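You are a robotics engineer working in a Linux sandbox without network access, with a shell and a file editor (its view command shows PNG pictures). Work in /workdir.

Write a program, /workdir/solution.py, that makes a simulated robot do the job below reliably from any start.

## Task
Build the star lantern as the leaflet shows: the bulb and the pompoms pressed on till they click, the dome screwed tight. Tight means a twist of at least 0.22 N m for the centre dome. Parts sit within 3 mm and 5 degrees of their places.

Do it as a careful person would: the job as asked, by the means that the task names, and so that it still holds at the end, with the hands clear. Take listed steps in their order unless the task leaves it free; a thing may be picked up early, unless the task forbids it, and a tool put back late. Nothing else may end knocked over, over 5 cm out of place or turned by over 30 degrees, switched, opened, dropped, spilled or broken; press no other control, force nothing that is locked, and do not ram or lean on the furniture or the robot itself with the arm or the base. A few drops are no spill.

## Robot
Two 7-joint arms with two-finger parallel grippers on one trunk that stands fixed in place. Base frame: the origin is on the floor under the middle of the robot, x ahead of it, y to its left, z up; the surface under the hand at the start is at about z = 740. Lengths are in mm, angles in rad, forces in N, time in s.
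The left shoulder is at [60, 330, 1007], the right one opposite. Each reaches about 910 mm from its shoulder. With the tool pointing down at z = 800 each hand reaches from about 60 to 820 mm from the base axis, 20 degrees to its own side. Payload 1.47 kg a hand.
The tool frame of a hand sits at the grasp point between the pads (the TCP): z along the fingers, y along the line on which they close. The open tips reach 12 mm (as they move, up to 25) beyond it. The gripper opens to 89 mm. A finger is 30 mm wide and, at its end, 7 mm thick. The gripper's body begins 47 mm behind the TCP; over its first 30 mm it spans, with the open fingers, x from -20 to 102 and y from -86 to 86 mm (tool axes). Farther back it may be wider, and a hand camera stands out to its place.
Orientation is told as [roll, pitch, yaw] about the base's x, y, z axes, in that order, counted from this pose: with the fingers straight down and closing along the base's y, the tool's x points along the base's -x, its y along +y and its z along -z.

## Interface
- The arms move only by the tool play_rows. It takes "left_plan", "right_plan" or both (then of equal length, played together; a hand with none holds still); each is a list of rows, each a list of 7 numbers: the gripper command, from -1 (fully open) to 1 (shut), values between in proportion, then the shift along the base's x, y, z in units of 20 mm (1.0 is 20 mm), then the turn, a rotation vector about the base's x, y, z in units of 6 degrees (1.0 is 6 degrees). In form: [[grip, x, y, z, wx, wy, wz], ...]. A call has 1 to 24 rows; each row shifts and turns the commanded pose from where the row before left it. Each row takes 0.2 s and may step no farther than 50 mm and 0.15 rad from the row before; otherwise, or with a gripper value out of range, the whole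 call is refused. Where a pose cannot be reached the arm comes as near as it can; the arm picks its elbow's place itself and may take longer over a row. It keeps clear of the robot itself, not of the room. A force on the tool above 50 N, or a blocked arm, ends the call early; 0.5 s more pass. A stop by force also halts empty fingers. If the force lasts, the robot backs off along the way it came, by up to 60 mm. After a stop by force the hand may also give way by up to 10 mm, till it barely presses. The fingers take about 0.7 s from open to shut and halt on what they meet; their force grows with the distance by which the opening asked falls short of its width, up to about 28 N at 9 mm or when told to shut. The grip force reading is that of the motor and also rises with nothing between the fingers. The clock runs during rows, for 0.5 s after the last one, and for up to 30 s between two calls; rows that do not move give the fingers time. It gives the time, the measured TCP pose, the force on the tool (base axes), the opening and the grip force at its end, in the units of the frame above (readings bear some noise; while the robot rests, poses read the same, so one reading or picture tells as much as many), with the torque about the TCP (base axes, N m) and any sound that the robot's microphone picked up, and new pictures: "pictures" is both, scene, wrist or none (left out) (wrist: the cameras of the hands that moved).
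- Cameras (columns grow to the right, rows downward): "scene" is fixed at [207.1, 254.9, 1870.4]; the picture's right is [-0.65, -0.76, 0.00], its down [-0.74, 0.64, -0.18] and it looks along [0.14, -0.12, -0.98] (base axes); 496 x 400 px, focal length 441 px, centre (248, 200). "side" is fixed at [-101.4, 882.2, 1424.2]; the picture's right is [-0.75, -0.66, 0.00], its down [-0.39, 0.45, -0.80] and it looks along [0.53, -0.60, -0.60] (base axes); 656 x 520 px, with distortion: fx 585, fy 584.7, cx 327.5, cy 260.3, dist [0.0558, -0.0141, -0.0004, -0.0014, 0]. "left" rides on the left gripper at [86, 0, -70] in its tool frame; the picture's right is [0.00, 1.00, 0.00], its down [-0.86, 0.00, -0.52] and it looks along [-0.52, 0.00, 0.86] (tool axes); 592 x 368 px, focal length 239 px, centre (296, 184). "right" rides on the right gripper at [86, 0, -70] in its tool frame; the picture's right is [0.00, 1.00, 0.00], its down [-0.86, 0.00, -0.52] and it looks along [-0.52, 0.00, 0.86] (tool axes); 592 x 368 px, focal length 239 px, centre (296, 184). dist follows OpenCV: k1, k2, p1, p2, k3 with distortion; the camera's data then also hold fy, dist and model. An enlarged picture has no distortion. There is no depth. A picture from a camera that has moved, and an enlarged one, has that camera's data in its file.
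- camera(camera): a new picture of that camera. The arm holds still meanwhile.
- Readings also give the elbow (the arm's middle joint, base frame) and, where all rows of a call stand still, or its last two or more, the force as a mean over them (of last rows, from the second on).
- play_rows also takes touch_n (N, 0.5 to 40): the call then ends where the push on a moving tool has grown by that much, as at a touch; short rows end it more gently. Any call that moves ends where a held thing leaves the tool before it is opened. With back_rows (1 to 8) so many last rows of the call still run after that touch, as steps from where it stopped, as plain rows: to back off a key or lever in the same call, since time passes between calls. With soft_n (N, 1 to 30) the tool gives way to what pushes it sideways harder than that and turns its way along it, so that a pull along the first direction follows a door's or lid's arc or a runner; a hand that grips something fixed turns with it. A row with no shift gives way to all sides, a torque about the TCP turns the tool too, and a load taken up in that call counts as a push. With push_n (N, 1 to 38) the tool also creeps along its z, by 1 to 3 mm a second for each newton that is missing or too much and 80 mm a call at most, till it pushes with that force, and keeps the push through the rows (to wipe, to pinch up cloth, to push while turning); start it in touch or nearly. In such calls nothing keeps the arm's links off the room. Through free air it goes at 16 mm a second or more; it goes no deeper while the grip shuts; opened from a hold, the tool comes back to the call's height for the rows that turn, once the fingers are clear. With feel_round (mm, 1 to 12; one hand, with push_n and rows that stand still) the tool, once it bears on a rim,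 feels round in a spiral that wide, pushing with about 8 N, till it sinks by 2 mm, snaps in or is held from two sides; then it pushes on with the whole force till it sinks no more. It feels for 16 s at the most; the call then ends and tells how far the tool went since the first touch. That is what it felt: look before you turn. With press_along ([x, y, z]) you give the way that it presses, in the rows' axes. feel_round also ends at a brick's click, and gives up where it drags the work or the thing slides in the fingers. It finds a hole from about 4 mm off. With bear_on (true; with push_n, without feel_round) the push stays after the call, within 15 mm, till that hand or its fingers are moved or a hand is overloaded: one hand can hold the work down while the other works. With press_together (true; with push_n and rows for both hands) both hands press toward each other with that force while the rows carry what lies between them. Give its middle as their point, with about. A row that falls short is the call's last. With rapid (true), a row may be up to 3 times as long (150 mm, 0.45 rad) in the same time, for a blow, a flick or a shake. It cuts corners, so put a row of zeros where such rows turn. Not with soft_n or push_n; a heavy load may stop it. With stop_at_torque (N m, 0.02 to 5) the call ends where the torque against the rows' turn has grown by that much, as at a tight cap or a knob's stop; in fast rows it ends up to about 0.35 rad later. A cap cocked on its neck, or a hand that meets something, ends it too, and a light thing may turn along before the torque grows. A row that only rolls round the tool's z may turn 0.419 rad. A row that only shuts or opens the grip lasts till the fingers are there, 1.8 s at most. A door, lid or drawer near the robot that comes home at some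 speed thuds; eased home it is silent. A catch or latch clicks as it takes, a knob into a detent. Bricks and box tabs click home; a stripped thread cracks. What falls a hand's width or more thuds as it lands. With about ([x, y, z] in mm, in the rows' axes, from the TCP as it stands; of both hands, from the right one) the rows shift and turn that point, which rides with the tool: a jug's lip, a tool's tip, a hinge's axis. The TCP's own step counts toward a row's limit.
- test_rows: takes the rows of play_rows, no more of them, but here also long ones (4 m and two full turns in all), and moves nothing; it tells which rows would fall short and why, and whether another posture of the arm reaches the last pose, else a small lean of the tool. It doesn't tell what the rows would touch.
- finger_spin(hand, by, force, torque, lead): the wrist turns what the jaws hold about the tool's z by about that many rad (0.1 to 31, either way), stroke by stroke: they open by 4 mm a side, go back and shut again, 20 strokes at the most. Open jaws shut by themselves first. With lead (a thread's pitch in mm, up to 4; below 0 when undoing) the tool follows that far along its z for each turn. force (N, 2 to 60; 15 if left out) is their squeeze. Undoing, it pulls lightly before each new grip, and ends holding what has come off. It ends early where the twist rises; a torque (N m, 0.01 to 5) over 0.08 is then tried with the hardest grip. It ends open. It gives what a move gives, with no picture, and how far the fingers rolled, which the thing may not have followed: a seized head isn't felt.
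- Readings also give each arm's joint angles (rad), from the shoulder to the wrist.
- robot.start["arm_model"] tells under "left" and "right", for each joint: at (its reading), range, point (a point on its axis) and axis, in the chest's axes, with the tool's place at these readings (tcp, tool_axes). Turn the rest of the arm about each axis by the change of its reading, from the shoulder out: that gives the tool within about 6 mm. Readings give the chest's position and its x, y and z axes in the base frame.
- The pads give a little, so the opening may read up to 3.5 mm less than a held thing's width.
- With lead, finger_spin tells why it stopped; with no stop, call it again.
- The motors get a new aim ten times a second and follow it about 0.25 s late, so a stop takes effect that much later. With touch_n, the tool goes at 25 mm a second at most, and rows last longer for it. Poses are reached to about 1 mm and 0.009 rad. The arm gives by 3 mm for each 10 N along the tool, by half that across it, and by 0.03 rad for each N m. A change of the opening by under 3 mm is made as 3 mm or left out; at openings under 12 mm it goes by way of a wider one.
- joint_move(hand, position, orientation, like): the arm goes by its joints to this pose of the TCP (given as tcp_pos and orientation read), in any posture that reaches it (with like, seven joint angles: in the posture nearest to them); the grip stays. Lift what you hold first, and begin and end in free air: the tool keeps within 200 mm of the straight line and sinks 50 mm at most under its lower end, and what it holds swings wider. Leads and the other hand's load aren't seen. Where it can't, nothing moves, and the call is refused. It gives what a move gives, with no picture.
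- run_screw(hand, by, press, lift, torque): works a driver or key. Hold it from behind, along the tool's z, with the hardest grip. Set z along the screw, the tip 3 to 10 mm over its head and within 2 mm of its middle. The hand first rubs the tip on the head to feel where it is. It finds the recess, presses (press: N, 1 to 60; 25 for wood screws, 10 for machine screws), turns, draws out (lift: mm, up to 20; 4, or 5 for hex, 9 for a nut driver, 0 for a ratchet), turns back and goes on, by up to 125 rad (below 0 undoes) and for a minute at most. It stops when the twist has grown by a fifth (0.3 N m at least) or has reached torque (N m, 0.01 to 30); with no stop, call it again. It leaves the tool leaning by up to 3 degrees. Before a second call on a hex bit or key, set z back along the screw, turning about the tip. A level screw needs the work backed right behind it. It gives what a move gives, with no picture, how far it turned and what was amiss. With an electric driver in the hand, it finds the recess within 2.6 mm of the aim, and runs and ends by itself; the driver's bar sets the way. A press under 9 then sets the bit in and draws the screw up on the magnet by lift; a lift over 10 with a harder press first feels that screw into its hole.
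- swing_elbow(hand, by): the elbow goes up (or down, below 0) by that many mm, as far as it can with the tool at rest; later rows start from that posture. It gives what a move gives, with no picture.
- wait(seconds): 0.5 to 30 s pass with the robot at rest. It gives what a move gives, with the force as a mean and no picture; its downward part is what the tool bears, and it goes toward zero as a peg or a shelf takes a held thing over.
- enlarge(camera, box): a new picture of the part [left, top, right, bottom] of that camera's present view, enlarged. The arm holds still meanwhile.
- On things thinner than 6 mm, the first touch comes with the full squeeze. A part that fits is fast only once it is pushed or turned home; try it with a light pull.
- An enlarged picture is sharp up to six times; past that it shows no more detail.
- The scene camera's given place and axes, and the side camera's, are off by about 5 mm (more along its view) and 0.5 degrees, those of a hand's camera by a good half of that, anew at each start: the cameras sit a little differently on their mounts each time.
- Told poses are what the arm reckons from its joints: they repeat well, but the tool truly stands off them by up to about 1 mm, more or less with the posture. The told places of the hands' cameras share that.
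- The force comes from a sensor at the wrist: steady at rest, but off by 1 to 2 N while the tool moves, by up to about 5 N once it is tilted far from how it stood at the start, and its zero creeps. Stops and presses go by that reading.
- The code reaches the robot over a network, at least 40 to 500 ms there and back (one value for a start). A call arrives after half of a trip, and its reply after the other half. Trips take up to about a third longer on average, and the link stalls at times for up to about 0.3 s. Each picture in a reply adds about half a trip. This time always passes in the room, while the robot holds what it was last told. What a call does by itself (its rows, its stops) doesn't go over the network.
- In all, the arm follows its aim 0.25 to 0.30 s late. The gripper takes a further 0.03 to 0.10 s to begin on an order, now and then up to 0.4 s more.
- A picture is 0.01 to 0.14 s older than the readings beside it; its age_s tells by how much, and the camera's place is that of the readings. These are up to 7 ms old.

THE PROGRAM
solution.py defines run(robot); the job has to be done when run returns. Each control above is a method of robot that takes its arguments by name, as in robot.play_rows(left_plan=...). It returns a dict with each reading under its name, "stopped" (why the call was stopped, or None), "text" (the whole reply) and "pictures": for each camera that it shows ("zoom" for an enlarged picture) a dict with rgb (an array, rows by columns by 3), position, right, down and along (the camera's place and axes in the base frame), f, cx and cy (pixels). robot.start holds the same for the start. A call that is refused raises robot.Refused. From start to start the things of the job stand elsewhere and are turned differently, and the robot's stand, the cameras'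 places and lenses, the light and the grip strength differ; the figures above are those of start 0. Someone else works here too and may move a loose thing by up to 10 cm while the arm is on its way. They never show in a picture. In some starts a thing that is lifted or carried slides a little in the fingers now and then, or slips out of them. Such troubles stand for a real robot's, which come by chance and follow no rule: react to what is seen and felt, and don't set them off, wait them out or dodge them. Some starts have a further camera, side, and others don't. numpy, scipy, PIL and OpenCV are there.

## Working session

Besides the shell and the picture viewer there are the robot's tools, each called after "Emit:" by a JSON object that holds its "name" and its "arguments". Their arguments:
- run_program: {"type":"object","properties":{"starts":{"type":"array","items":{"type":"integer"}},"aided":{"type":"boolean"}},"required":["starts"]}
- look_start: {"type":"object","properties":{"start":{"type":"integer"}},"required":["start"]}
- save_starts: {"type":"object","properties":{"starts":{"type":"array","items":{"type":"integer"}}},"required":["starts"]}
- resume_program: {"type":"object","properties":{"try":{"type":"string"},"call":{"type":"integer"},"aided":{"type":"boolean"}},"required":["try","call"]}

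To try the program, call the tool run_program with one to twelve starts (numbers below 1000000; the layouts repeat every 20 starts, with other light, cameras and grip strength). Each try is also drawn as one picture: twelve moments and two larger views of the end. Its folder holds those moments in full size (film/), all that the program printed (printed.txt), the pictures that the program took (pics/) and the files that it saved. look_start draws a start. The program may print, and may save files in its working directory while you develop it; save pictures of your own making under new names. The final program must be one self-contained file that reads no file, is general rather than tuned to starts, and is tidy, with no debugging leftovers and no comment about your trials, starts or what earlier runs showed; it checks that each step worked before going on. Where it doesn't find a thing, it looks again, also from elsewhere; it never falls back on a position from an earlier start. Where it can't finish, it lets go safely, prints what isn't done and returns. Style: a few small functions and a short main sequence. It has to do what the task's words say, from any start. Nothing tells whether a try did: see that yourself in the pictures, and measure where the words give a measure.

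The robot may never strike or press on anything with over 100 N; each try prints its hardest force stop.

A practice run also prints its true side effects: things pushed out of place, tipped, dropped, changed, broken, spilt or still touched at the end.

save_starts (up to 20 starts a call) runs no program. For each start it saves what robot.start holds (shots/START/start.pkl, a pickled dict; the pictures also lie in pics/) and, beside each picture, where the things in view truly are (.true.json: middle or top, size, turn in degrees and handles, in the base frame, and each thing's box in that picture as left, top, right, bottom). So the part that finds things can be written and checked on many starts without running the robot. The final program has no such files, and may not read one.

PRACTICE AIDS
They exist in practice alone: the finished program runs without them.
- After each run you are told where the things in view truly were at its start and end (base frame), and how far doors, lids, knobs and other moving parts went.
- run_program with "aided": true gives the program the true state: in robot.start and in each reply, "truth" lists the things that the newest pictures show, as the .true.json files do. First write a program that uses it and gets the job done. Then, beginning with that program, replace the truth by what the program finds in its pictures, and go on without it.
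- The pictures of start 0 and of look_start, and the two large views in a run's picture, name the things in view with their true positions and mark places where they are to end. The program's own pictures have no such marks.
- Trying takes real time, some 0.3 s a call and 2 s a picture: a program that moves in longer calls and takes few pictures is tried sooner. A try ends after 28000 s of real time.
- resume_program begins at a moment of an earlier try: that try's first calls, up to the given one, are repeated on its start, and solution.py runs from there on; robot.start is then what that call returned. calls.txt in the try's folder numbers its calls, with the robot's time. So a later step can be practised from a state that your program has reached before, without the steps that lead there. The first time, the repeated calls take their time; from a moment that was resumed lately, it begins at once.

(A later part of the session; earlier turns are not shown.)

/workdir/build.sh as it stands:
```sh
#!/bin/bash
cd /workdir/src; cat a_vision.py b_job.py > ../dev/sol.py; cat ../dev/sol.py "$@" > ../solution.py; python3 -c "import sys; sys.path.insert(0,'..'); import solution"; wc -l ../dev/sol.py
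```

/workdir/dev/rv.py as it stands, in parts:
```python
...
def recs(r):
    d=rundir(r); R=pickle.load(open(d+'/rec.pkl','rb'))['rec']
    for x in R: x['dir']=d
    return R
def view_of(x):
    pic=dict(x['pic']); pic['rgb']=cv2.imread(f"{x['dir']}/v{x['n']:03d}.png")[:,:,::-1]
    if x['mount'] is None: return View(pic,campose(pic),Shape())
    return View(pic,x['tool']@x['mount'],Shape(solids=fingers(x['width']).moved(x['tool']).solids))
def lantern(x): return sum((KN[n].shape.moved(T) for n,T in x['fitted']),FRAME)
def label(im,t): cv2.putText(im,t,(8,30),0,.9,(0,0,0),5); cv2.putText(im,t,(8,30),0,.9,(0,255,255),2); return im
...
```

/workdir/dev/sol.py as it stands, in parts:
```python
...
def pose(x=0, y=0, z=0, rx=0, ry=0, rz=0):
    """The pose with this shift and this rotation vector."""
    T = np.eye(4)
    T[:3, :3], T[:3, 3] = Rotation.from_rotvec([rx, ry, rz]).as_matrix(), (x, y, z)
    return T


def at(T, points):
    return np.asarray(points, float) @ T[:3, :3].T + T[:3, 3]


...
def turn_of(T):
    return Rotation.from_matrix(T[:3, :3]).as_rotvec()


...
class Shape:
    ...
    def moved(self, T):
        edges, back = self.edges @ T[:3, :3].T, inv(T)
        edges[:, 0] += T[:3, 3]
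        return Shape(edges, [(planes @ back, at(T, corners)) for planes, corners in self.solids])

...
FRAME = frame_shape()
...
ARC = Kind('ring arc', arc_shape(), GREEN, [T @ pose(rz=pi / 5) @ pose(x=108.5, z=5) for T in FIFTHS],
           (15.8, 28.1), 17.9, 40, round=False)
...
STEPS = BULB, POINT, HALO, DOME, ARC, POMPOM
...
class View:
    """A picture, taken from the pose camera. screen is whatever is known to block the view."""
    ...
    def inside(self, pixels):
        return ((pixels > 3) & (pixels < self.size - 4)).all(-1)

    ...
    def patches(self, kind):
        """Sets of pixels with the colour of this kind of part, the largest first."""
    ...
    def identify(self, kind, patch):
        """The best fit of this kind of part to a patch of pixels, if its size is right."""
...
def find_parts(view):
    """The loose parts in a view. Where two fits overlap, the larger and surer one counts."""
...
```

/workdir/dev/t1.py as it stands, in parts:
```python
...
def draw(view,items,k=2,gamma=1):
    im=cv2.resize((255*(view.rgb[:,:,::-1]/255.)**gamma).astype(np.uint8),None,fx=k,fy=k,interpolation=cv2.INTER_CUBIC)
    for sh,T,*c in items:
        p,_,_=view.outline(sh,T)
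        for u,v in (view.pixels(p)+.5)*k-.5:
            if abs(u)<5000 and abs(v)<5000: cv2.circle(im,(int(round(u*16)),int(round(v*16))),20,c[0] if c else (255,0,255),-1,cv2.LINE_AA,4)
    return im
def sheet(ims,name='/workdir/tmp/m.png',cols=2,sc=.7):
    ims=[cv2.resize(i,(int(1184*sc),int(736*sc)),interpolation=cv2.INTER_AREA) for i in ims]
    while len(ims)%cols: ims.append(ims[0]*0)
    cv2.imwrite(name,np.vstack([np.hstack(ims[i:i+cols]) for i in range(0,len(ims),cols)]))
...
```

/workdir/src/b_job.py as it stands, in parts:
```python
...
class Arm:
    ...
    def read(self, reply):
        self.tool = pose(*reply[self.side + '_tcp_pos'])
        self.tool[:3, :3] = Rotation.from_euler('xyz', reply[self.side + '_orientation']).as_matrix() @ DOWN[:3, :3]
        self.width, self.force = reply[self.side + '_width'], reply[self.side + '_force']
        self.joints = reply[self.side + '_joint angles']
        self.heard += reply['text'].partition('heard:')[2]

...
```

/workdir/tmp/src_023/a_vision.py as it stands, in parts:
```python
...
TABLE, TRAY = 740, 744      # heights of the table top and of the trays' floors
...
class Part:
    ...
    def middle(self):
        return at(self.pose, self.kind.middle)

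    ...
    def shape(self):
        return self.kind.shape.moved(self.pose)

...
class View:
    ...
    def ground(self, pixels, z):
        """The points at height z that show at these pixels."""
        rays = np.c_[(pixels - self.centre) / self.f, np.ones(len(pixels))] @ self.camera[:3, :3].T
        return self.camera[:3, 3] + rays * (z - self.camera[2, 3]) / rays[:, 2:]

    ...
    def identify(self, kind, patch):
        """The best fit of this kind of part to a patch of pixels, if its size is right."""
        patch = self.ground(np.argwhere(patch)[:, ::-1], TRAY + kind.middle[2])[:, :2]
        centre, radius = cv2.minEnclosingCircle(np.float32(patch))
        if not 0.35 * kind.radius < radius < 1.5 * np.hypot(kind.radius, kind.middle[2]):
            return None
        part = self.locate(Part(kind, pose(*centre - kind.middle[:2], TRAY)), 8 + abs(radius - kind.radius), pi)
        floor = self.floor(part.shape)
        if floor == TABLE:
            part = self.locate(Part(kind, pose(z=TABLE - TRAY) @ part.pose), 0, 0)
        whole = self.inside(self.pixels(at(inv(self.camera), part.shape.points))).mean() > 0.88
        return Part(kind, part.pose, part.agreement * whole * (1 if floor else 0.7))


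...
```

Emit:
{"name": "run_program", "arguments": {"starts": [118,226,258,270,297,249,255], "aided": true}}

```text
start 118: the program ran to its end; ended at 65 s after 23 calls; force stops 0; side effects: none; picture: runs/030_start118/film.png
truly, at the start (base frame, mm): lantern frame middle [473.0, 151.0, 768.0], turned -86.0 degrees; star point middle [356.0, 545.0, 757.0], turned -5.0 degrees; ring arc middle [344.0, -155.0, 752.0], turned 4.0 degrees; star point middle [361.0, 458.0, 757.0], turned -1.0 degrees; ring arc middle [400.0, -150.0, 752.0], turned 4.0 degrees; star point middle [366.0, 372.0, 757.0], turned 3.0 degrees; ring arc middle [456.0, -146.0, 752.0], turned 4.0 degrees; star point middle [455.0, 554.0, 757.0], turned 7.0 degrees; ring arc middle [512.0, -142.0, 752.0], turned 4.0 degrees; star point middle [460.0, 467.0, 757.0], turned 11.0 degrees; ring arc middle [568.0, -138.0, 752.0], turned 4.0 degrees; halo disc middle [557.0, 526.0, 751.0], turned -87.0 degrees; pompom middle [351.0, -283.0, 756.0], turned -86.0 degrees; pompom middle [409.0, -278.0, 756.0], turned -86.0 degrees; pompom middle [467.0, -274.0, 756.0], turned -86.0 degrees; pompom middle [525.0, -269.0, 756.0], turned -86.0 degrees
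truly, at the end (base frame, mm): lantern frame middle [473.0, 151.0, 768.0], turned -86.0 degrees; star point middle [356.0, 545.0, 757.0], turned -5.0 degrees; ring arc middle [344.0, -155.0, 752.0], turned 4.0 degrees; star point middle [361.0, 458.0, 757.0], turned -1.0 degrees; ring arc middle [400.0, -150.0, 752.0], turned 4.0 degrees; star point middle [366.0, 372.0, 757.0], turned 3.0 degrees; ring arc middle [456.0, -146.0, 752.0], turned 4.0 degrees; star point middle [455.0, 554.0, 757.0], turned 7.0 degrees; ring arc middle [512.0, -142.0, 752.0], turned 4.0 degrees; star point middle [460.0, 467.0, 757.0], turned 11.0 degrees; ring arc middle [568.0, -138.0, 752.0], turned 4.0 degrees; halo disc middle [557.0, 526.0, 751.0], turned -87.0 degrees; pompom middle [351.0, -283.0, 756.0], turned -86.0 degrees; pompom middle [409.0, -278.0, 756.0], turned -86.0 degrees; pompom middle [467.0, -274.0, 756.0], turned -86.0 degrees; pompom middle [525.0, -269.0, 756.0], turned -86.0 degrees
19 found; joints [array([-0.9, -0.5,  0.2,  2.1,  0.1,  1.5,  2.4]), array([-0.7, -0.5,  0.1,  2.4,  0. ,  1.3, -0. ])]
Not fitted: 1 x bulb, 5 x star point, 1 x halo disc, 1 x dome, 5 x ring arc, 5 x pompom

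start 226: the program ran to its end; ended at 69 s after 24 calls; force stops 0; side effects: none; picture: runs/030_start226/film.png
truly, at the start (base frame, mm): lantern frame middle [472.0, 195.0, 768.0], turned -89.0 degrees; star point middle [380.0, 604.0, 757.0], turned -10.0 degrees; ring arc middle [335.0, -100.0, 752.0], turned 4.0 degrees; star point middle [377.0, 517.0, 757.0], turned -6.0 degrees; ring arc middle [391.0, -97.0, 752.0], turned 4.0 degrees; star point middle [373.0, 430.0, 757.0], turned -2.0 degrees; ring arc middle [447.0, -93.0, 752.0], turned 4.0 degrees; star point middle [481.0, 603.0, 757.0], turned 2.0 degrees; ring arc middle [503.0, -89.0, 752.0], turned 4.0 degrees; star point middle [477.0, 516.0, 757.0], turned 6.0 degrees; ring arc middle [558.0, -86.0, 752.0], turned 4.0 degrees; halo disc middle [579.0, 565.0, 751.0], turned -92.0 degrees; pompom middle [341.0, -228.0, 756.0], turned -86.0 degrees; pompom middle [398.0, -225.0, 756.0], turned -86.0 degrees; pompom middle [456.0, -221.0, 756.0], turned -86.0 degrees; pompom middle [514.0, -217.0, 756.0], turned -86.0 degrees
truly, at the end (base frame, mm): lantern frame middle [472.0, 195.0, 768.0], turned -89.0 degrees; star point middle [380.0, 604.0, 757.0], turned -10.0 degrees; ring arc middle [335.0, -100.0, 752.0], turned 4.0 degrees; star point middle [377.0, 517.0, 757.0], turned -6.0 degrees; ring arc middle [391.0, -97.0, 752.0], turned 4.0 degrees; star point middle [373.0, 430.0, 757.0], turned -2.0 degrees; ring arc middle [447.0, -93.0, 752.0], turned 4.0 degrees; star point middle [481.0, 603.0, 757.0], turned 2.0 degrees; ring arc middle [503.0, -89.0, 752.0], turned 4.0 degrees; star point middle [477.0, 516.0, 757.0], turned 6.0 degrees; ring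 arc middle [558.0, -86.0, 752.0], turned 4.0 degrees; halo disc middle [579.0, 565.0, 751.0], turned -92.0 degrees; pompom middle [341.0, -228.0, 756.0], turned -86.0 degrees; pompom middle [398.0, -225.0, 756.0], turned -86.0 degrees; pompom middle [456.0, -221.0, 756.0], turned -86.0 degrees; pompom middle [514.0, -217.0, 756.0], turned -86.0 degrees
18 found; joints [array([-0.5, -0.5, -0.1,  2.1, -0. ,  1.5,  2.5]), array([ 0.2, -0.6, -0.6,  2.3, -0.4,  1.4,  0.3])]
Not fitted: 1 x bulb, 5 x star point, 1 x halo disc, 1 x dome, 5 x ring arc, 5 x pompom

start 258: the program ran to its end; ended at 65 s after 24 calls; force stops 0; side effects: none; picture: runs/030_start258/film.png
truly, at the start (base frame, mm): lantern frame middle [473.0, 151.0, 768.0], turned -86.0 degrees; star point middle [356.0, 545.0, 757.0], turned -5.0 degrees; ring arc middle [344.0, -155.0, 752.0], turned 4.0 degrees; star point middle [361.0, 458.0, 757.0], turned -1.0 degrees; ring arc middle [400.0, -150.0, 752.0], turned 4.0 degrees; star point middle [366.0, 372.0, 757.0], turned 3.0 degrees; ring arc middle [456.0, -146.0, 752.0], turned 4.0 degrees; star point middle [455.0, 554.0, 757.0], turned 7.0 degrees; ring arc middle [512.0, -142.0, 752.0], turned 4.0 degrees; star point middle [460.0, 467.0, 757.0], turned 11.0 degrees; ring arc middle [568.0, -138.0, 752.0], turned 4.0 degrees; halo disc middle [557.0, 526.0, 751.0], turned -87.0 degrees; pompom middle [351.0, -283.0, 756.0], turned -86.0 degrees; pompom middle [409.0, -278.0, 756.0], turned -86.0 degrees; pompom middle [467.0, -274.0, 756.0], turned -86.0 degrees; pompom middle [525.0, -269.0, 756.0], turned -86.0 degrees
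truly, at the end (base frame, mm): lantern frame middle [473.0, 151.0, 768.0], turned -86.0 degrees; star point middle [356.0, 545.0, 757.0], turned -5.0 degrees; ring arc middle [344.0, -155.0, 752.0], turned 4.0 degrees; star point middle [361.0, 458.0, 757.0], turned -1.0 degrees; ring arc middle [400.0, -150.0, 752.0], turned 4.0 degrees; star point middle [366.0, 372.0, 757.0], turned 3.0 degrees; ring arc middle [456.0, -146.0, 752.0], turned 4.0 degrees; star point middle [455.0, 554.0, 757.0], turned 7.0 degrees; ring arc middle [512.0, -142.0, 752.0], turned 4.0 degrees; star point middle [460.0, 467.0, 757.0], turned 11.0 degrees; ring arc middle [568.0, -138.0, 752.0], turned 4.0 degrees; halo disc middle [557.0, 526.0, 751.0], turned -87.0 degrees; pompom middle [351.0, -283.0, 756.0], turned -86.0 degrees; pompom middle [409.0, -278.0, 756.0], turned -86.0 degrees; pompom middle [467.0, -274.0, 756.0], turned -86.0 degrees; pompom middle [525.0, -269.0, 756.0], turned -86.0 degrees
18 found; joints [array([-1. , -0.5,  0.3,  2.1,  0.1,  1.5,  2.4]), array([ 0.4, -0.8, -0.8,  2.3, -0.5,  1.4,  0.5])]
Not fitted: 1 x bulb, 5 x star point, 1 x halo disc, 1 x dome, 5 x ring arc, 5 x pompom

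start 270: the program ran to its end; ended at 68 s after 23 calls; force stops 0; side effects: none; picture: runs/030_start270/film.png
truly, at the start (base frame, mm): lantern frame middle [535.0, 150.0, 768.0], turned -98.0 degrees; star point middle [416.0, 554.0, 757.0], turned -7.0 degrees; ring arc middle [411.0, -173.0, 752.0], turned 10.0 degrees; star point middle [417.0, 468.0, 757.0], turned -3.0 degrees; ring arc middle [466.0, -164.0, 752.0], turned 10.0 degrees; star point middle [418.0, 381.0, 757.0], turned 1.0 degrees; ring arc middle [521.0, -154.0, 752.0], turned 10.0 degrees; star point middle [516.0, 559.0, 757.0], turned 5.0 degrees; ring arc middle [576.0, -144.0, 752.0], turned 10.0 degrees; star point middle [517.0, 472.0, 757.0], turned 9.0 degrees; ring arc middle [631.0, -134.0, 752.0], turned 10.0 degrees; halo disc middle [616.0, 526.0, 751.0], turned -89.0 degrees; pompom middle [430.0, -300.0, 756.0], turned -80.0 degrees; pompom middle [487.0, -290.0, 756.0], turned -80.0 degrees; pompom middle [545.0, -280.0, 756.0], turned -80.0 degrees; pompom middle [602.0, -270.0, 756.0], turned -80.0 degrees
truly, at the end (base frame, mm): lantern frame middle [535.0, 150.0, 768.0], turned -98.0 degrees; star point middle [416.0, 554.0, 757.0], turned -7.0 degrees; ring arc middle [411.0, -173.0, 752.0], turned 10.0 degrees; star point middle [417.0, 468.0, 757.0], turned -3.0 degrees; ring arc middle [466.0, -164.0, 752.0], turned 10.0 degrees; star point middle [418.0, 381.0, 757.0], turned 1.0 degrees; ring arc middle [521.0, -154.0, 752.0], turned 10.0 degrees; star point middle [516.0, 559.0, 757.0], turned 5.0 degrees; ring arc middle [576.0, -144.0, 752.0], turned 10.0 degrees; star point middle [517.0, 472.0, 757.0], turned 9.0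 degrees; ring arc middle [631.0, -134.0, 752.0], turned 10.0 degrees; halo disc middle [616.0, 526.0, 751.0], turned -89.0 degrees; pompom middle [430.0, -300.0, 756.0], turned -80.0 degrees; pompom middle [487.0, -290.0, 756.0], turned -80.0 degrees; pompom middle [545.0, -280.0, 756.0], turned -80.0 degrees; pompom middle [602.0, -270.0, 756.0], turned -80.0 degrees
18 found; joints [array([-0.7, -0.3,  0.2,  1.9,  0. ,  1.5,  2.6]), array([-0.6, -0.5, -0. ,  2.4, -0. ,  1.3,  0. ])]
Not fitted: 1 x bulb, 5 x star point, 1 x halo disc, 1 x dome, 5 x ring arc, 5 x pompom

start 297: the program ran to its end; ended at 80 s after 26 calls; force stops 0; side effects: none; picture: runs/030_start297/film.png
truly, at the start (base frame, mm): lantern frame middle [511.0, 209.0, 768.0], turned -90.0 degrees; star point middle [436.0, 621.0, 757.0], turned -16.0 degrees; ring arc middle [414.0, -100.0, 752.0], turned -2.0 degrees; star point middle [425.0, 535.0, 757.0], turned -12.0 degrees; ring arc middle [470.0, -103.0, 752.0], turned -2.0 degrees; star point middle [413.0, 449.0, 757.0], turned -8.0 degrees; ring arc middle [526.0, -105.0, 752.0], turned -2.0 degrees; star point middle [536.0, 611.0, 757.0], turned -4.0 degrees; ring arc middle [582.0, -107.0, 752.0], turned -2.0 degrees; star point middle [524.0, 525.0, 757.0], turned 0.0 degrees; ring arc middle [637.0, -109.0, 752.0], turned -2.0 degrees; halo disc middle [630.0, 563.0, 751.0], turned -98.0 degrees; pompom middle [406.0, -228.0, 756.0], turned -92.0 degrees; pompom middle [464.0, -230.0, 756.0], turned -92.0 degrees; pompom middle [522.0, -233.0, 756.0], turned -92.0 degrees; pompom middle [580.0, -235.0, 756.0], turned -92.0 degrees
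truly, at the end (base frame, mm): lantern frame middle [511.0, 209.0, 768.0], turned -90.0 degrees; star point middle [436.0, 621.0, 757.0], turned -16.0 degrees; ring arc middle [414.0, -100.0, 752.0], turned -2.0 degrees; star point middle [425.0, 535.0, 757.0], turned -12.0 degrees; ring arc middle [470.0, -103.0, 752.0], turned -2.0 degrees; star point middle [413.0, 449.0, 757.0], turned -8.0 degrees; ring arc middle [526.0, -105.0, 752.0], turned -2.0 degrees; star point middle [536.0, 611.0, 757.0], turned -4.0 degrees; ring arc middle [582.0, -107.0, 752.0], turned -2.0 degrees; star point middle [524.0, 525.0, 757.0], turned 0.0 degrees; ring arc middle [637.0, -109.0, 752.0], turned -2.0 degrees; halo disc middle [630.0, 563.0, 751.0], turned -98.0 degrees; pompom middle [406.0, -228.0, 756.0], turned -92.0 degrees; pompom middle [464.0, -230.0, 756.0], turned -92.0 degrees; pompom middle [522.0, -233.0, 756.0], turned -92.0 degrees; pompom middle [580.0, -235.0, 756.0], turned -92.0 degrees
old swing
18 found; joints [array([-0.6, -0.3,  0. ,  2. ,  0. ,  1.5,  2.6]), array([-0.3, -0.5, -0.3,  2.4, -0.1,  1.3,  0.1])]
Not fitted: 1 x bulb, 5 x star point, 1 x halo disc, 1 x dome, 5 x ring arc, 5 x pompom

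start 249: the program ran to its end; ended at 74 s after 26 calls; force stops 0; side effects: none; picture: runs/030_start249/film.png
truly, at the start (base frame, mm): lantern frame middle [465.0, 235.0, 768.0], turned -89.0 degrees; star point middle [340.0, 661.0, 757.0], turned -9.0 degrees; ring arc middle [305.0, -57.0, 752.0], turned 5.0 degrees; star point middle [338.0, 574.0, 757.0], turned -5.0 degrees; ring arc middle [361.0, -52.0, 752.0], turned 5.0 degrees; star point middle [337.0, 487.0, 757.0], turned -1.0 degrees; ring arc middle [417.0, -47.0, 752.0], turned 5.0 degrees; star point middle [440.0, 663.0, 757.0], turned 3.0 degrees; ring arc middle [473.0, -42.0, 752.0], turned 5.0 degrees; star point middle [438.0, 576.0, 757.0], turned 7.0 degrees; ring arc middle [528.0, -37.0, 752.0], turned 5.0 degrees; halo disc middle [539.0, 627.0, 751.0], turned -91.0 degrees; pompom middle [314.0, -185.0, 756.0], turned -85.0 degrees; pompom middle [372.0, -179.0, 756.0], turned -85.0 degrees; pompom middle [429.0, -174.0, 756.0], turned -85.0 degrees; pompom middle [487.0, -169.0, 756.0], turned -85.0 degrees
truly, at the end (base frame, mm): lantern frame middle [465.0, 235.0, 768.0], turned -89.0 degrees; star point middle [340.0, 661.0, 757.0], turned -9.0 degrees; ring arc middle [305.0, -57.0, 752.0], turned 5.0 degrees; star point middle [338.0, 574.0, 757.0], turned -5.0 degrees; ring arc middle [361.0, -52.0, 752.0], turned 5.0 degrees; star point middle [337.0, 487.0, 757.0], turned -1.0 degrees; ring arc middle [417.0, -47.0, 752.0], turned 5.0 degrees; star point middle [440.0, 663.0, 757.0], turned 3.0 degrees; ring arc middle [473.0, -42.0, 752.0], turned 5.0 degrees; star point middle [438.0, 576.0, 757.0], turned 7.0 degrees; ring arc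 middle [528.0, -37.0, 752.0], turned 5.0 degrees; halo disc middle [539.0, 627.0, 751.0], turned -91.0 degrees; pompom middle [314.0, -185.0, 756.0], turned -85.0 degrees; pompom middle [372.0, -179.0, 756.0], turned -85.0 degrees; pompom middle [429.0, -174.0, 756.0], turned -85.0 degrees; pompom middle [487.0, -169.0, 756.0], turned -85.0 degrees
17 found; joints [array([-0.9, -0.5,  0.2,  2.1,  0.1,  1.5,  2.4]), array([-0.3, -0.5, -0.2,  2.4, -0.1,  1.3,  0.1])]
Not fitted: 1 x bulb, 5 x star point, 1 x halo disc, 1 x dome, 5 x ring arc, 5 x pompom

start 255: the program ran to its end; ended at 71 s after 24 calls; force stops 0; side effects: none; picture: runs/030_start255/film.png
truly, at the start (base frame, mm): lantern frame middle [570.0, 139.0, 768.0], turned -87.0 degrees; star point middle [503.0, 562.0, 757.0], turned -17.0 degrees; ring arc middle [450.0, -137.0, 752.0], turned -7.0 degrees; star point middle [490.0, 476.0, 757.0], turned -13.0 degrees; ring arc middle [506.0, -144.0, 752.0], turned -7.0 degrees; star point middle [476.0, 391.0, 757.0], turned -9.0 degrees; ring arc middle [561.0, -150.0, 752.0], turned -7.0 degrees; star point middle [603.0, 550.0, 757.0], turned -5.0 degrees; ring arc middle [617.0, -157.0, 752.0], turned -7.0 degrees; star point middle [589.0, 464.0, 757.0], turned -1.0 degrees; ring arc middle [673.0, -164.0, 752.0], turned -7.0 degrees; halo disc middle [695.0, 500.0, 751.0], turned -99.0 degrees; pompom middle [432.0, -264.0, 756.0], turned -97.0 degrees; pompom middle [490.0, -271.0, 756.0], turned -97.0 degrees; pompom middle [547.0, -278.0, 756.0], turned -97.0 degrees; pompom middle [605.0, -284.0, 756.0], turned -97.0 degrees
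truly, at the end (base frame, mm): lantern frame middle [570.0, 139.0, 768.0], turned -87.0 degrees; star point middle [503.0, 562.0, 757.0], turned -17.0 degrees; ring arc middle [450.0, -137.0, 752.0], turned -7.0 degrees; star point middle [490.0, 476.0, 757.0], turned -13.0 degrees; ring arc middle [506.0, -144.0, 752.0], turned -7.0 degrees; star point middle [476.0, 391.0, 757.0], turned -9.0 degrees; ring arc middle [561.0, -150.0, 752.0], turned -7.0 degrees; star point middle [603.0, 550.0, 757.0], turned -5.0 degrees; ring arc middle [617.0, -157.0, 752.0], turned -7.0 degrees; star point middle [589.0, 464.0, 757.0], turned -1.0 degrees; ring arc middle [673.0, -164.0, 752.0], turned -7.0 degrees; halo disc middle [695.0, 500.0, 751.0], turned -99.0 degrees; pompom middle [432.0, -264.0, 756.0], turned -97.0 degrees; pompom middle [490.0, -271.0, 756.0], turned -97.0 degrees; pompom middle [547.0, -278.0, 756.0], turned -97.0 degrees; pompom middle [605.0, -284.0, 756.0], turned -97.0 degrees
19 found; joints [array([-1.3, -0.4,  0.6,  1.9,  0.2,  1.5,  2.4]), array([ 0.2, -0.7, -0.6,  2.3, -0.4,  1.4,  0.4])]
Not fitted: 1 x bulb, 5 x star point, 1 x halo disc, 1 x dome, 5 x ring arc, 5 x pompom
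```

```bash
cd /workdir; ./build.sh; for s in 118 249 255; do grep -h SURVEY runs/030_start$s/log.txt; done; python3 - <<'E'
import glob,re,collections
want=dict(bu=1,st=5,ha=1,do=1,ri=5,po=5)
for f in sorted(glob.glob('/workdir/runs/02[012]*/log.txt')):
    l=next(l for l in open(f) if 'SURVEY' in l); d=collections.defaultdict(list)
    for k,q,x,y in re.findall(r'(\w\w)([\d.]+)@(-?\d+),(-?\d+)',l): d[k].append((float(q),int(x),int(y)))
    o=[(k,sorted(d[k])[::-1][max(0,w-1):] if len(d[k])>w else len(d[k])) for k,w in want.items() if len(d[k])!=w]
    if o: print(f.split('/')[3],o)
E
```

```text
923 ../dev/sol.py
[21] SURVEY ha0.87@555,526 st0.77@459,468 st0.76@355,546 st0.76@364,372 st0.75@454,554 st0.75@359,459 do0.85@562,401 bu0.88@452,377 ri0.68@344,-153 ri0.64@400,-148 ri0.62@511,-140 ri0.61@567,-136 ri0.60@455,-144 po0.92@351,-281 po0.91@525,-267 po0.89@583,-263 po0.89@467,-272 po0.88@409,-276 ri0.49@489,-83
[24] SURVEY ha0.85@540,628 st0.77@440,576 st0.76@441,663 st0.74@340,574 st0.74@340,661 st0.73@338,487 do0.84@539,502 bu0.90@426,486 ri0.71@363,-50 ri0.71@419,-45 ri0.68@531,-35 ri0.67@475,-40 po0.88@549,-163 po0.86@316,-184 po0.83@490,-168 po0.78@432,-174 po0.67@374,-179
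[22] SURVEY ha0.77@696,501 st0.75@503,563 st0.74@476,391 st0.73@603,550 st0.73@589,465 st0.73@490,477 do0.82@677,377 bu0.80@563,377 ri0.72@563,-151 ri0.71@451,-139 ri0.70@619,-158 ri0.69@675,-164 ri0.67@507,-144 po0.94@609,-286 po0.93@667,-293 po0.90@434,-266 po0.89@551,-279 po0.89@492,-272 ri0.65@674,-133
020_start1 [('ri', [(0.6, 672, -94), (0.55, 442, -54)])]
020_start11 [('ri', 4)]
021_start35 [('ri', [(0.74, 451, -138), (0.67, 673, -134)])]
```

```bash
cd /workdir/dev && python3 - <<'E'
from rv import *
out=[]
for r,c in (('030_start255',(674,-133)),('030_start118',(489,-83)),('030_start249',(305,-57))):
    for x in recs(r):
        if x['by']!='overview': continue
        it=[(ARC.shape,T,(255,0,255) if q>.48 else (255,0,0)) for by,name,T,q in x['fits'] if by=='find_parts' and name=='ring arc' and norm(at(T,ARC.middle)[:2]-c)<40]
        if it: print(r,x['n'],x['side'],[(round(q,2),at(T,ARC.middle).round()) for by,name,T,q in x['fits'] if by=='find_parts' and name=='ring arc' and norm(at(T,ARC.middle)[:2]-c)<40]); out.append(label(draw(view_of(x),it[1::2] or it,gamma=.8),f"{r[-3:]} {x['n']}"))
sheet(out[:4],cols=2,sc=.55)
E
```

```text
030_start255 10 left [(np.float64(0.65), array([ 674., -133.,  752.]))]
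030_start255 18 right [(np.float64(0.69), array([ 675., -164.,  752.]))]
030_start118 9 left [(np.float64(0.49), array([489., -83., 752.]))]
030_start249 12 left [(np.float64(0.78), array([307., -57., 752.]))]
```

View /workdir/tmp/m.png

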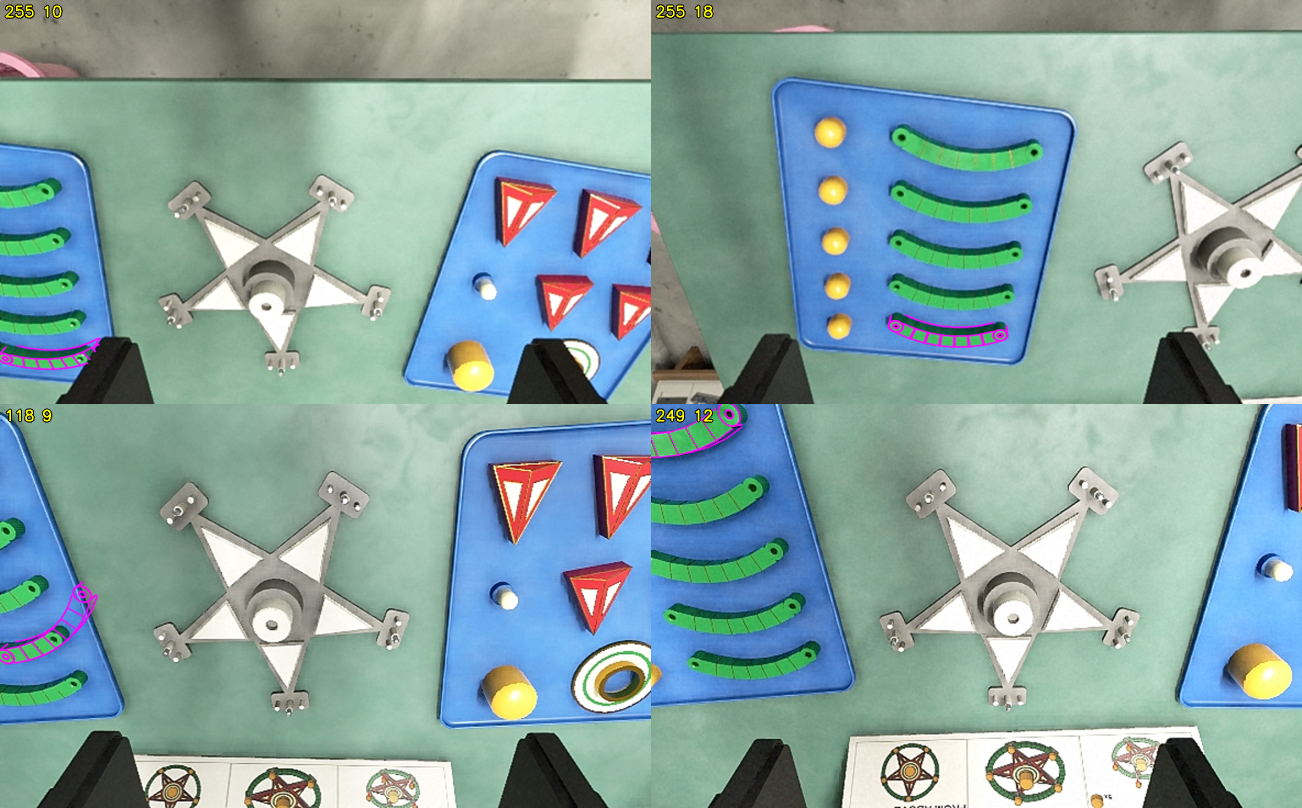

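```bash
cd /workdir/dev && cat > t11.py <<'E'
from rv import *
import collections, sol
from multiprocessing import Pool
want={k.name:len(k.seats) for k in STEPS}
def one(d):
    R=[x for x in recs(d.split('/')[-1]) if x['by']=='overview'][:3]; res=[]
    F=[f for f in R[0]['fits'] if f[1]=='frame'][-1][2]; F=pose(F[0,3],F[1,3],740,rz=turn_of(F)[2])
    ident=sol.View.identify; memo={}
    for strict in (0,1):
        def idf(self,kind,patch):
            key=(self.n,kind.name,patch.sum(),patch.argmax())
            if key not in memo: memo[key]=ident(self,kind,patch)
            if strict and not self.inside(np.argwhere(patch)[:,::-1]).all(): return None
            return memo[key]
        sol.View.identify=idf; loose=[]
        for x in R:
            v=view_of(x); v.n=x['n']; v.screen+=FRAME.moved(F); found=find_parts(v)
            loose=found+[o for o in loose if all(norm(o.middle-p.middle)>20 for p in found)]
        c=collections.Counter(p.kind.name for p in loose); res.append({k:c[k]-w for k,w in want.items() if c[k]!=w})
    sol.View.identify=ident
    return d.split('/')[-1],res
if __name__=='__main__':
    D=sorted(glob.glob('/workdir/runs/02[012]_*')+glob.glob('/workdir/runs/030_*'))
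    with Pool(2) as p:
        for n,r in p.map(one,D):
            if any(r): print(n,r)
    print(len(D))
E
time OMP_NUM_THREADS=1 python3 t11.py
```

```text
multiprocessing.pool.RemoteTraceback: 
"""
Traceback (most recent call last):
  File "/workdir/dev/t11.py", line 7, in one
    F=[f for f in R[0]['fits'] if f[1]=='frame'][-1][2]; F=pose(F[0,3],F[1,3],740,rz=turn_of(F)[2])
      ~~~~~~~~~~~~~~~~~~~~~~~~~~~~~~~~~~~~~~~~~~^^^^
IndexError: list index out of range
"""

The above exception was the direct cause of the following exception:

Traceback (most recent call last):
  File "/workdir/dev/t11.py", line 25, in <module>
    for n,r in p.map(one,D):
               ~~~~~^^^^^^^
IndexError: list index out of range

real	0m0.765s
user	0m0.514s
sys	0m0.103s
```

```bash
cd /workdir/dev && sed -i "s/if x\['by'\]=='overview'\]\[:3\]/if x['by']=='overview' and x['mount'] is not None][:3]/" t11.py && time OMP_NUM_THREADS=1 python3 t11.py 2>&1 | tail -30
```

```text
020_start1 [{'ring arc': 1}, {}]
020_start11 [{'ring arc': -1}, {'ring arc': -1}]
021_start35 [{'ring arc': 1}, {}]
030_start118 [{'ring arc': 1}, {}]
030_start249 [{'ring arc': -1}, {'ring arc': -1}]
030_start255 [{'ring arc': 1}, {}]
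35
real	3m21.077s
user	5m38.678s
sys	0m2.901s
```

```bash
cd /workdir && python3 - <<'E'
p='src/a_vision.py'; s=open(p).read()
def rep(a,b):
    global s
    assert s.count(a)==1,a
    s=s.replace(a,b)
rep('''        """The best fit of this kind of part to a patch of pixels, if its size is right."""
        patch = self.ground(np.argwhere(patch)[:, ::-1], TRAY + kind.middle[2])[:, :2]
        centre, radius = cv2.minEnclosingCircle(np.float32(patch))
        if not 0.35 * kind.radius < radius < 1.5 * np.hypot(kind.radius, kind.middle[2]):
''','''        """The best fit of this kind of part to a patch of pixels, if that is wholly in view and of the right size."""
        pixels = np.argwhere(patch)[:, ::-1]
        centre, radius = cv2.minEnclosingCircle(np.float32(self.ground(pixels, TRAY + kind.middle[2])[:, :2]))
        if not (self.inside(pixels).all() and 0.35 * kind.radius < radius < 1.5 * np.hypot(kind.radius, kind.middle[2])):
''')
rep('''        if not (self.inside(pixels).all() and 0.35 * kind.radius < radius < 1.5 * np.hypot(kind.radius, kind.middle[2])):
''','''        sized = 0.35 * kind.radius < radius < 1.5 * np.hypot(kind.radius, kind.middle[2])
        if not (sized and self.inside(pixels).all()):
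''')
rep('''        whole = self.inside(self.pixels(at(inv(self.camera), part.shape.points))).mean() > 0.88
        return Part(kind, part.pose, part.agreement * whole * (1 if floor else 0.7))
''','''        return Part(kind, part.pose, part.agreement * (1 if floor else 0.7))
''')
open(p,'w').write(s)
E
./build.sh; cd dev; cat > t12.py <<'E'
from rv import *
import collections
from multiprocessing import Pool
def one(d):
    """every overview of a try: finds that match no true thing or earlier find"""
    R=[x for x in recs(d.split('/')[-1]) if x['by']=='overview' and x['mount'] is not None]; out=[]; F=None; loose=[]
    for i,x in enumerate(R[:lim]):
        fr=[f for f in x['fits'] if f[1]=='frame']
        if fr: F=fr[-1][2]; F=pose(F[0,3],F[1,3],740,rz=turn_of(F)[2])
        v=view_of(x); v.screen+=lantern(x).moved(F); found=[p for p in find_parts(v) if not (p.middle[0]-F[0,3]>150 and abs(p.middle[1]-F[1,3])<170)]
        loose=found+[o for o in loose if all(norm(o.middle-p.middle)>20 for p in found)]
        if i%3==2:
            c=collections.Counter([p.kind.name for p in loose]+[n for n,_ in x['fitted']]); r={k.name:c[k.name]-len(k.seats) for k in STEPS if c[k.name]!=len(k.seats)}
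            if r: out.append((x['n'],r))
            loose=[]
    return d.split('/')[-1],len(R[:lim])//3,out
lim=9
if __name__=='__main__':
    D=sorted(glob.glob('/workdir/runs/02[01]_*')+glob.glob('/workdir/runs/030_*')); n=0
    with Pool(2) as p:
        for name,k,r in p.map(one,D,1):
            n+=k
            if r: print(name,r)
    print(n,'surveys')
E
time OMP_NUM_THREADS=1 python3 t12.py 2>&1 | tail -30
```

```text
923 ../dev/sol.py
020_start11 [(19, {'ring arc': -1}), (189, {'ring arc': -1})]
030_start249 [(24, {'ring arc': -1})]
40 surveys
real	2m17.210s
user	4m21.063s
sys	0m1.723s
```

```bash
cd /workdir/dev && python3 - <<'E'
from rv import *
out=[]
for r in ('030_start249','020_start11'):
    x=[x for x in recs(r) if x['by']=='overview' and x['mount'] is not None and x['side']=='right'][0]
    v=view_of(x); v.screen+=FRAME.moved(x['frame']); P=find_parts(v)
    for patch in v.patches(ARC):
        p=v.identify(ARC,patch); print(r,patch.sum(),np.argwhere(patch).mean(0).round(),p and (round(p.agreement,2),p.middle.round()))
    out.append(label(draw(v,[(p.kind.shape,p.pose) for p in P if p.kind is ARC],gamma=.9),f"{r[-3:]} {x['n']}"))
sheet(out,cols=2,sc=.55)
E
```

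```text
030_start249 2381 [174. 373.] (np.float64(0.71), array([419., -45., 752.]))
030_start249 2281 [219. 373.] (np.float64(0.67), array([475., -40., 752.]))
030_start249 2100 [259. 372.] (np.float64(0.68), array([531., -35., 752.]))
030_start249 1881 [126. 357.] (np.float64(0.71), array([363., -50., 752.]))
030_start249 593 [ 63. 315.] None
030_start249 194 [ 71. 337.] None
030_start249 62 [120. 424.] None
030_start249 56 [106. 425.] None
030_start249 51 [110. 437.] None
020_start11 2526 [135. 373.] (np.float64(0.75), array([367., -49., 752.]))
020_start11 2317 [184. 363.] (np.float64(0.68), array([422., -56., 752.]))
020_start11 2115 [228. 354.] (np.float64(0.82), array([479., -61., 752.]))
020_start11 1923 [266. 346.] (np.float64(0.8), array([534., -67., 752.]))
020_start11 940 [ 69. 336.] None
020_start11 267 [ 82. 368.] None
020_start11 253 [ 85. 385.] None
020_start11 168 [ 89. 402.] None
```

View /workdir/tmp/m.png

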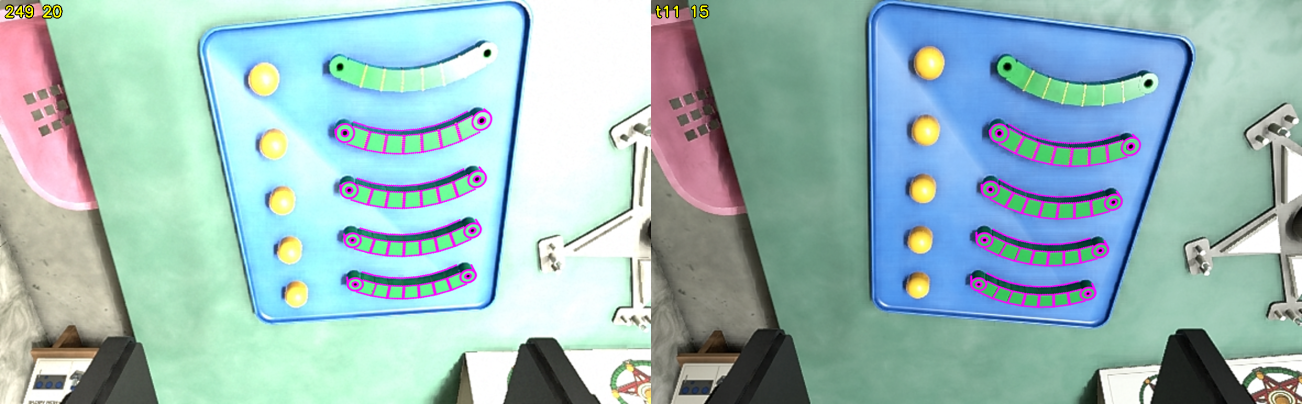

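```bash
cd /workdir && ./build.sh && awk 'length>120{print FILENAME": "FNR": "length}' solution.py; grep -c "development\|truth\|imwrite" solution.py; cp -r src tmp/src_031; md5sum solution.py; diff tmp/src_023/b_job.py src/b_job.py
```

```text
923 ../dev/sol.py
0
839da96e4ed4d2fdc6efaaaa58a55ead  solution.py
5a6
> POSTURE = [0, -0.4, 0, 2.2, 0, 1, 0]            # an arm's usual joint angles
16,17c17,18
<         self.robot, self.side = robot, side
<         self.shoulder = np.array([60, 330 if side == 'left' else -330, 1007])
---
>         self.robot, self.side, self.sign = robot, side, 1 if side == 'left' else -1
>         self.shoulder = np.array([60, self.sign * 330, 1007])
37c38,39
<         return self.wrist(T) + self.bearing(T) - self.wrist(self.tool) - self.bearing(self.tool)
---
>         now = np.unwrap([pi + self.sign * self.joints[6], self.wrist(self.tool)])[1]    # it may be just past an end
>         return self.wrist(T) + self.bearing(T) - now - self.bearing(self.tool)
86,87c88,90
<         """Go to the side of the table, with the elbow in its usual place."""
<         side = np.sign(self.shoulder[1])
---
>         """Go to the side of the table; by the joints if the arm is stuck or far from its usual posture."""
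>         place = pose(330, self.sign * 520, 1020)
>         T = place @ pose(rz=self.bearing(place) + pi) @ DOWN
89,94c92,101
<         self.travel(pose(330, side * 520, 1020, rz=self.bearing(pose(330, side * 520)) + pi) @ DOWN)
<         if abs(self.joints[0]) > 1.5:
<             with suppress(self.robot.Refused):
<                 self.read(self.robot.joint_move(
<                     hand=self.side, position=self.tool[:3, 3].tolist(), like=[0, -0.4, 0, 2.2, 0, 1, 0],
<                     orientation=Rotation.from_matrix((self.tool @ DOWN)[:3, :3]).as_euler('xyz').tolist()))
---
>         with suppress(Setback):
>             self.travel(T)
>             if abs(np.subtract(self.joints, POSTURE)).max() < 1.5:
>                 return
>         self.rise(950)
>         with suppress(self.robot.Refused):
>             self.read(self.robot.joint_move(
>                 hand=self.side, position=T[:3, 3].tolist(), like=POSTURE,
>                 orientation=Rotation.from_matrix((T @ DOWN)[:3, :3]).as_euler('xyz').tolist()))
>         self.travel(T)
221a229,230
>         for arm in self.arms:
>             arm.park()
```

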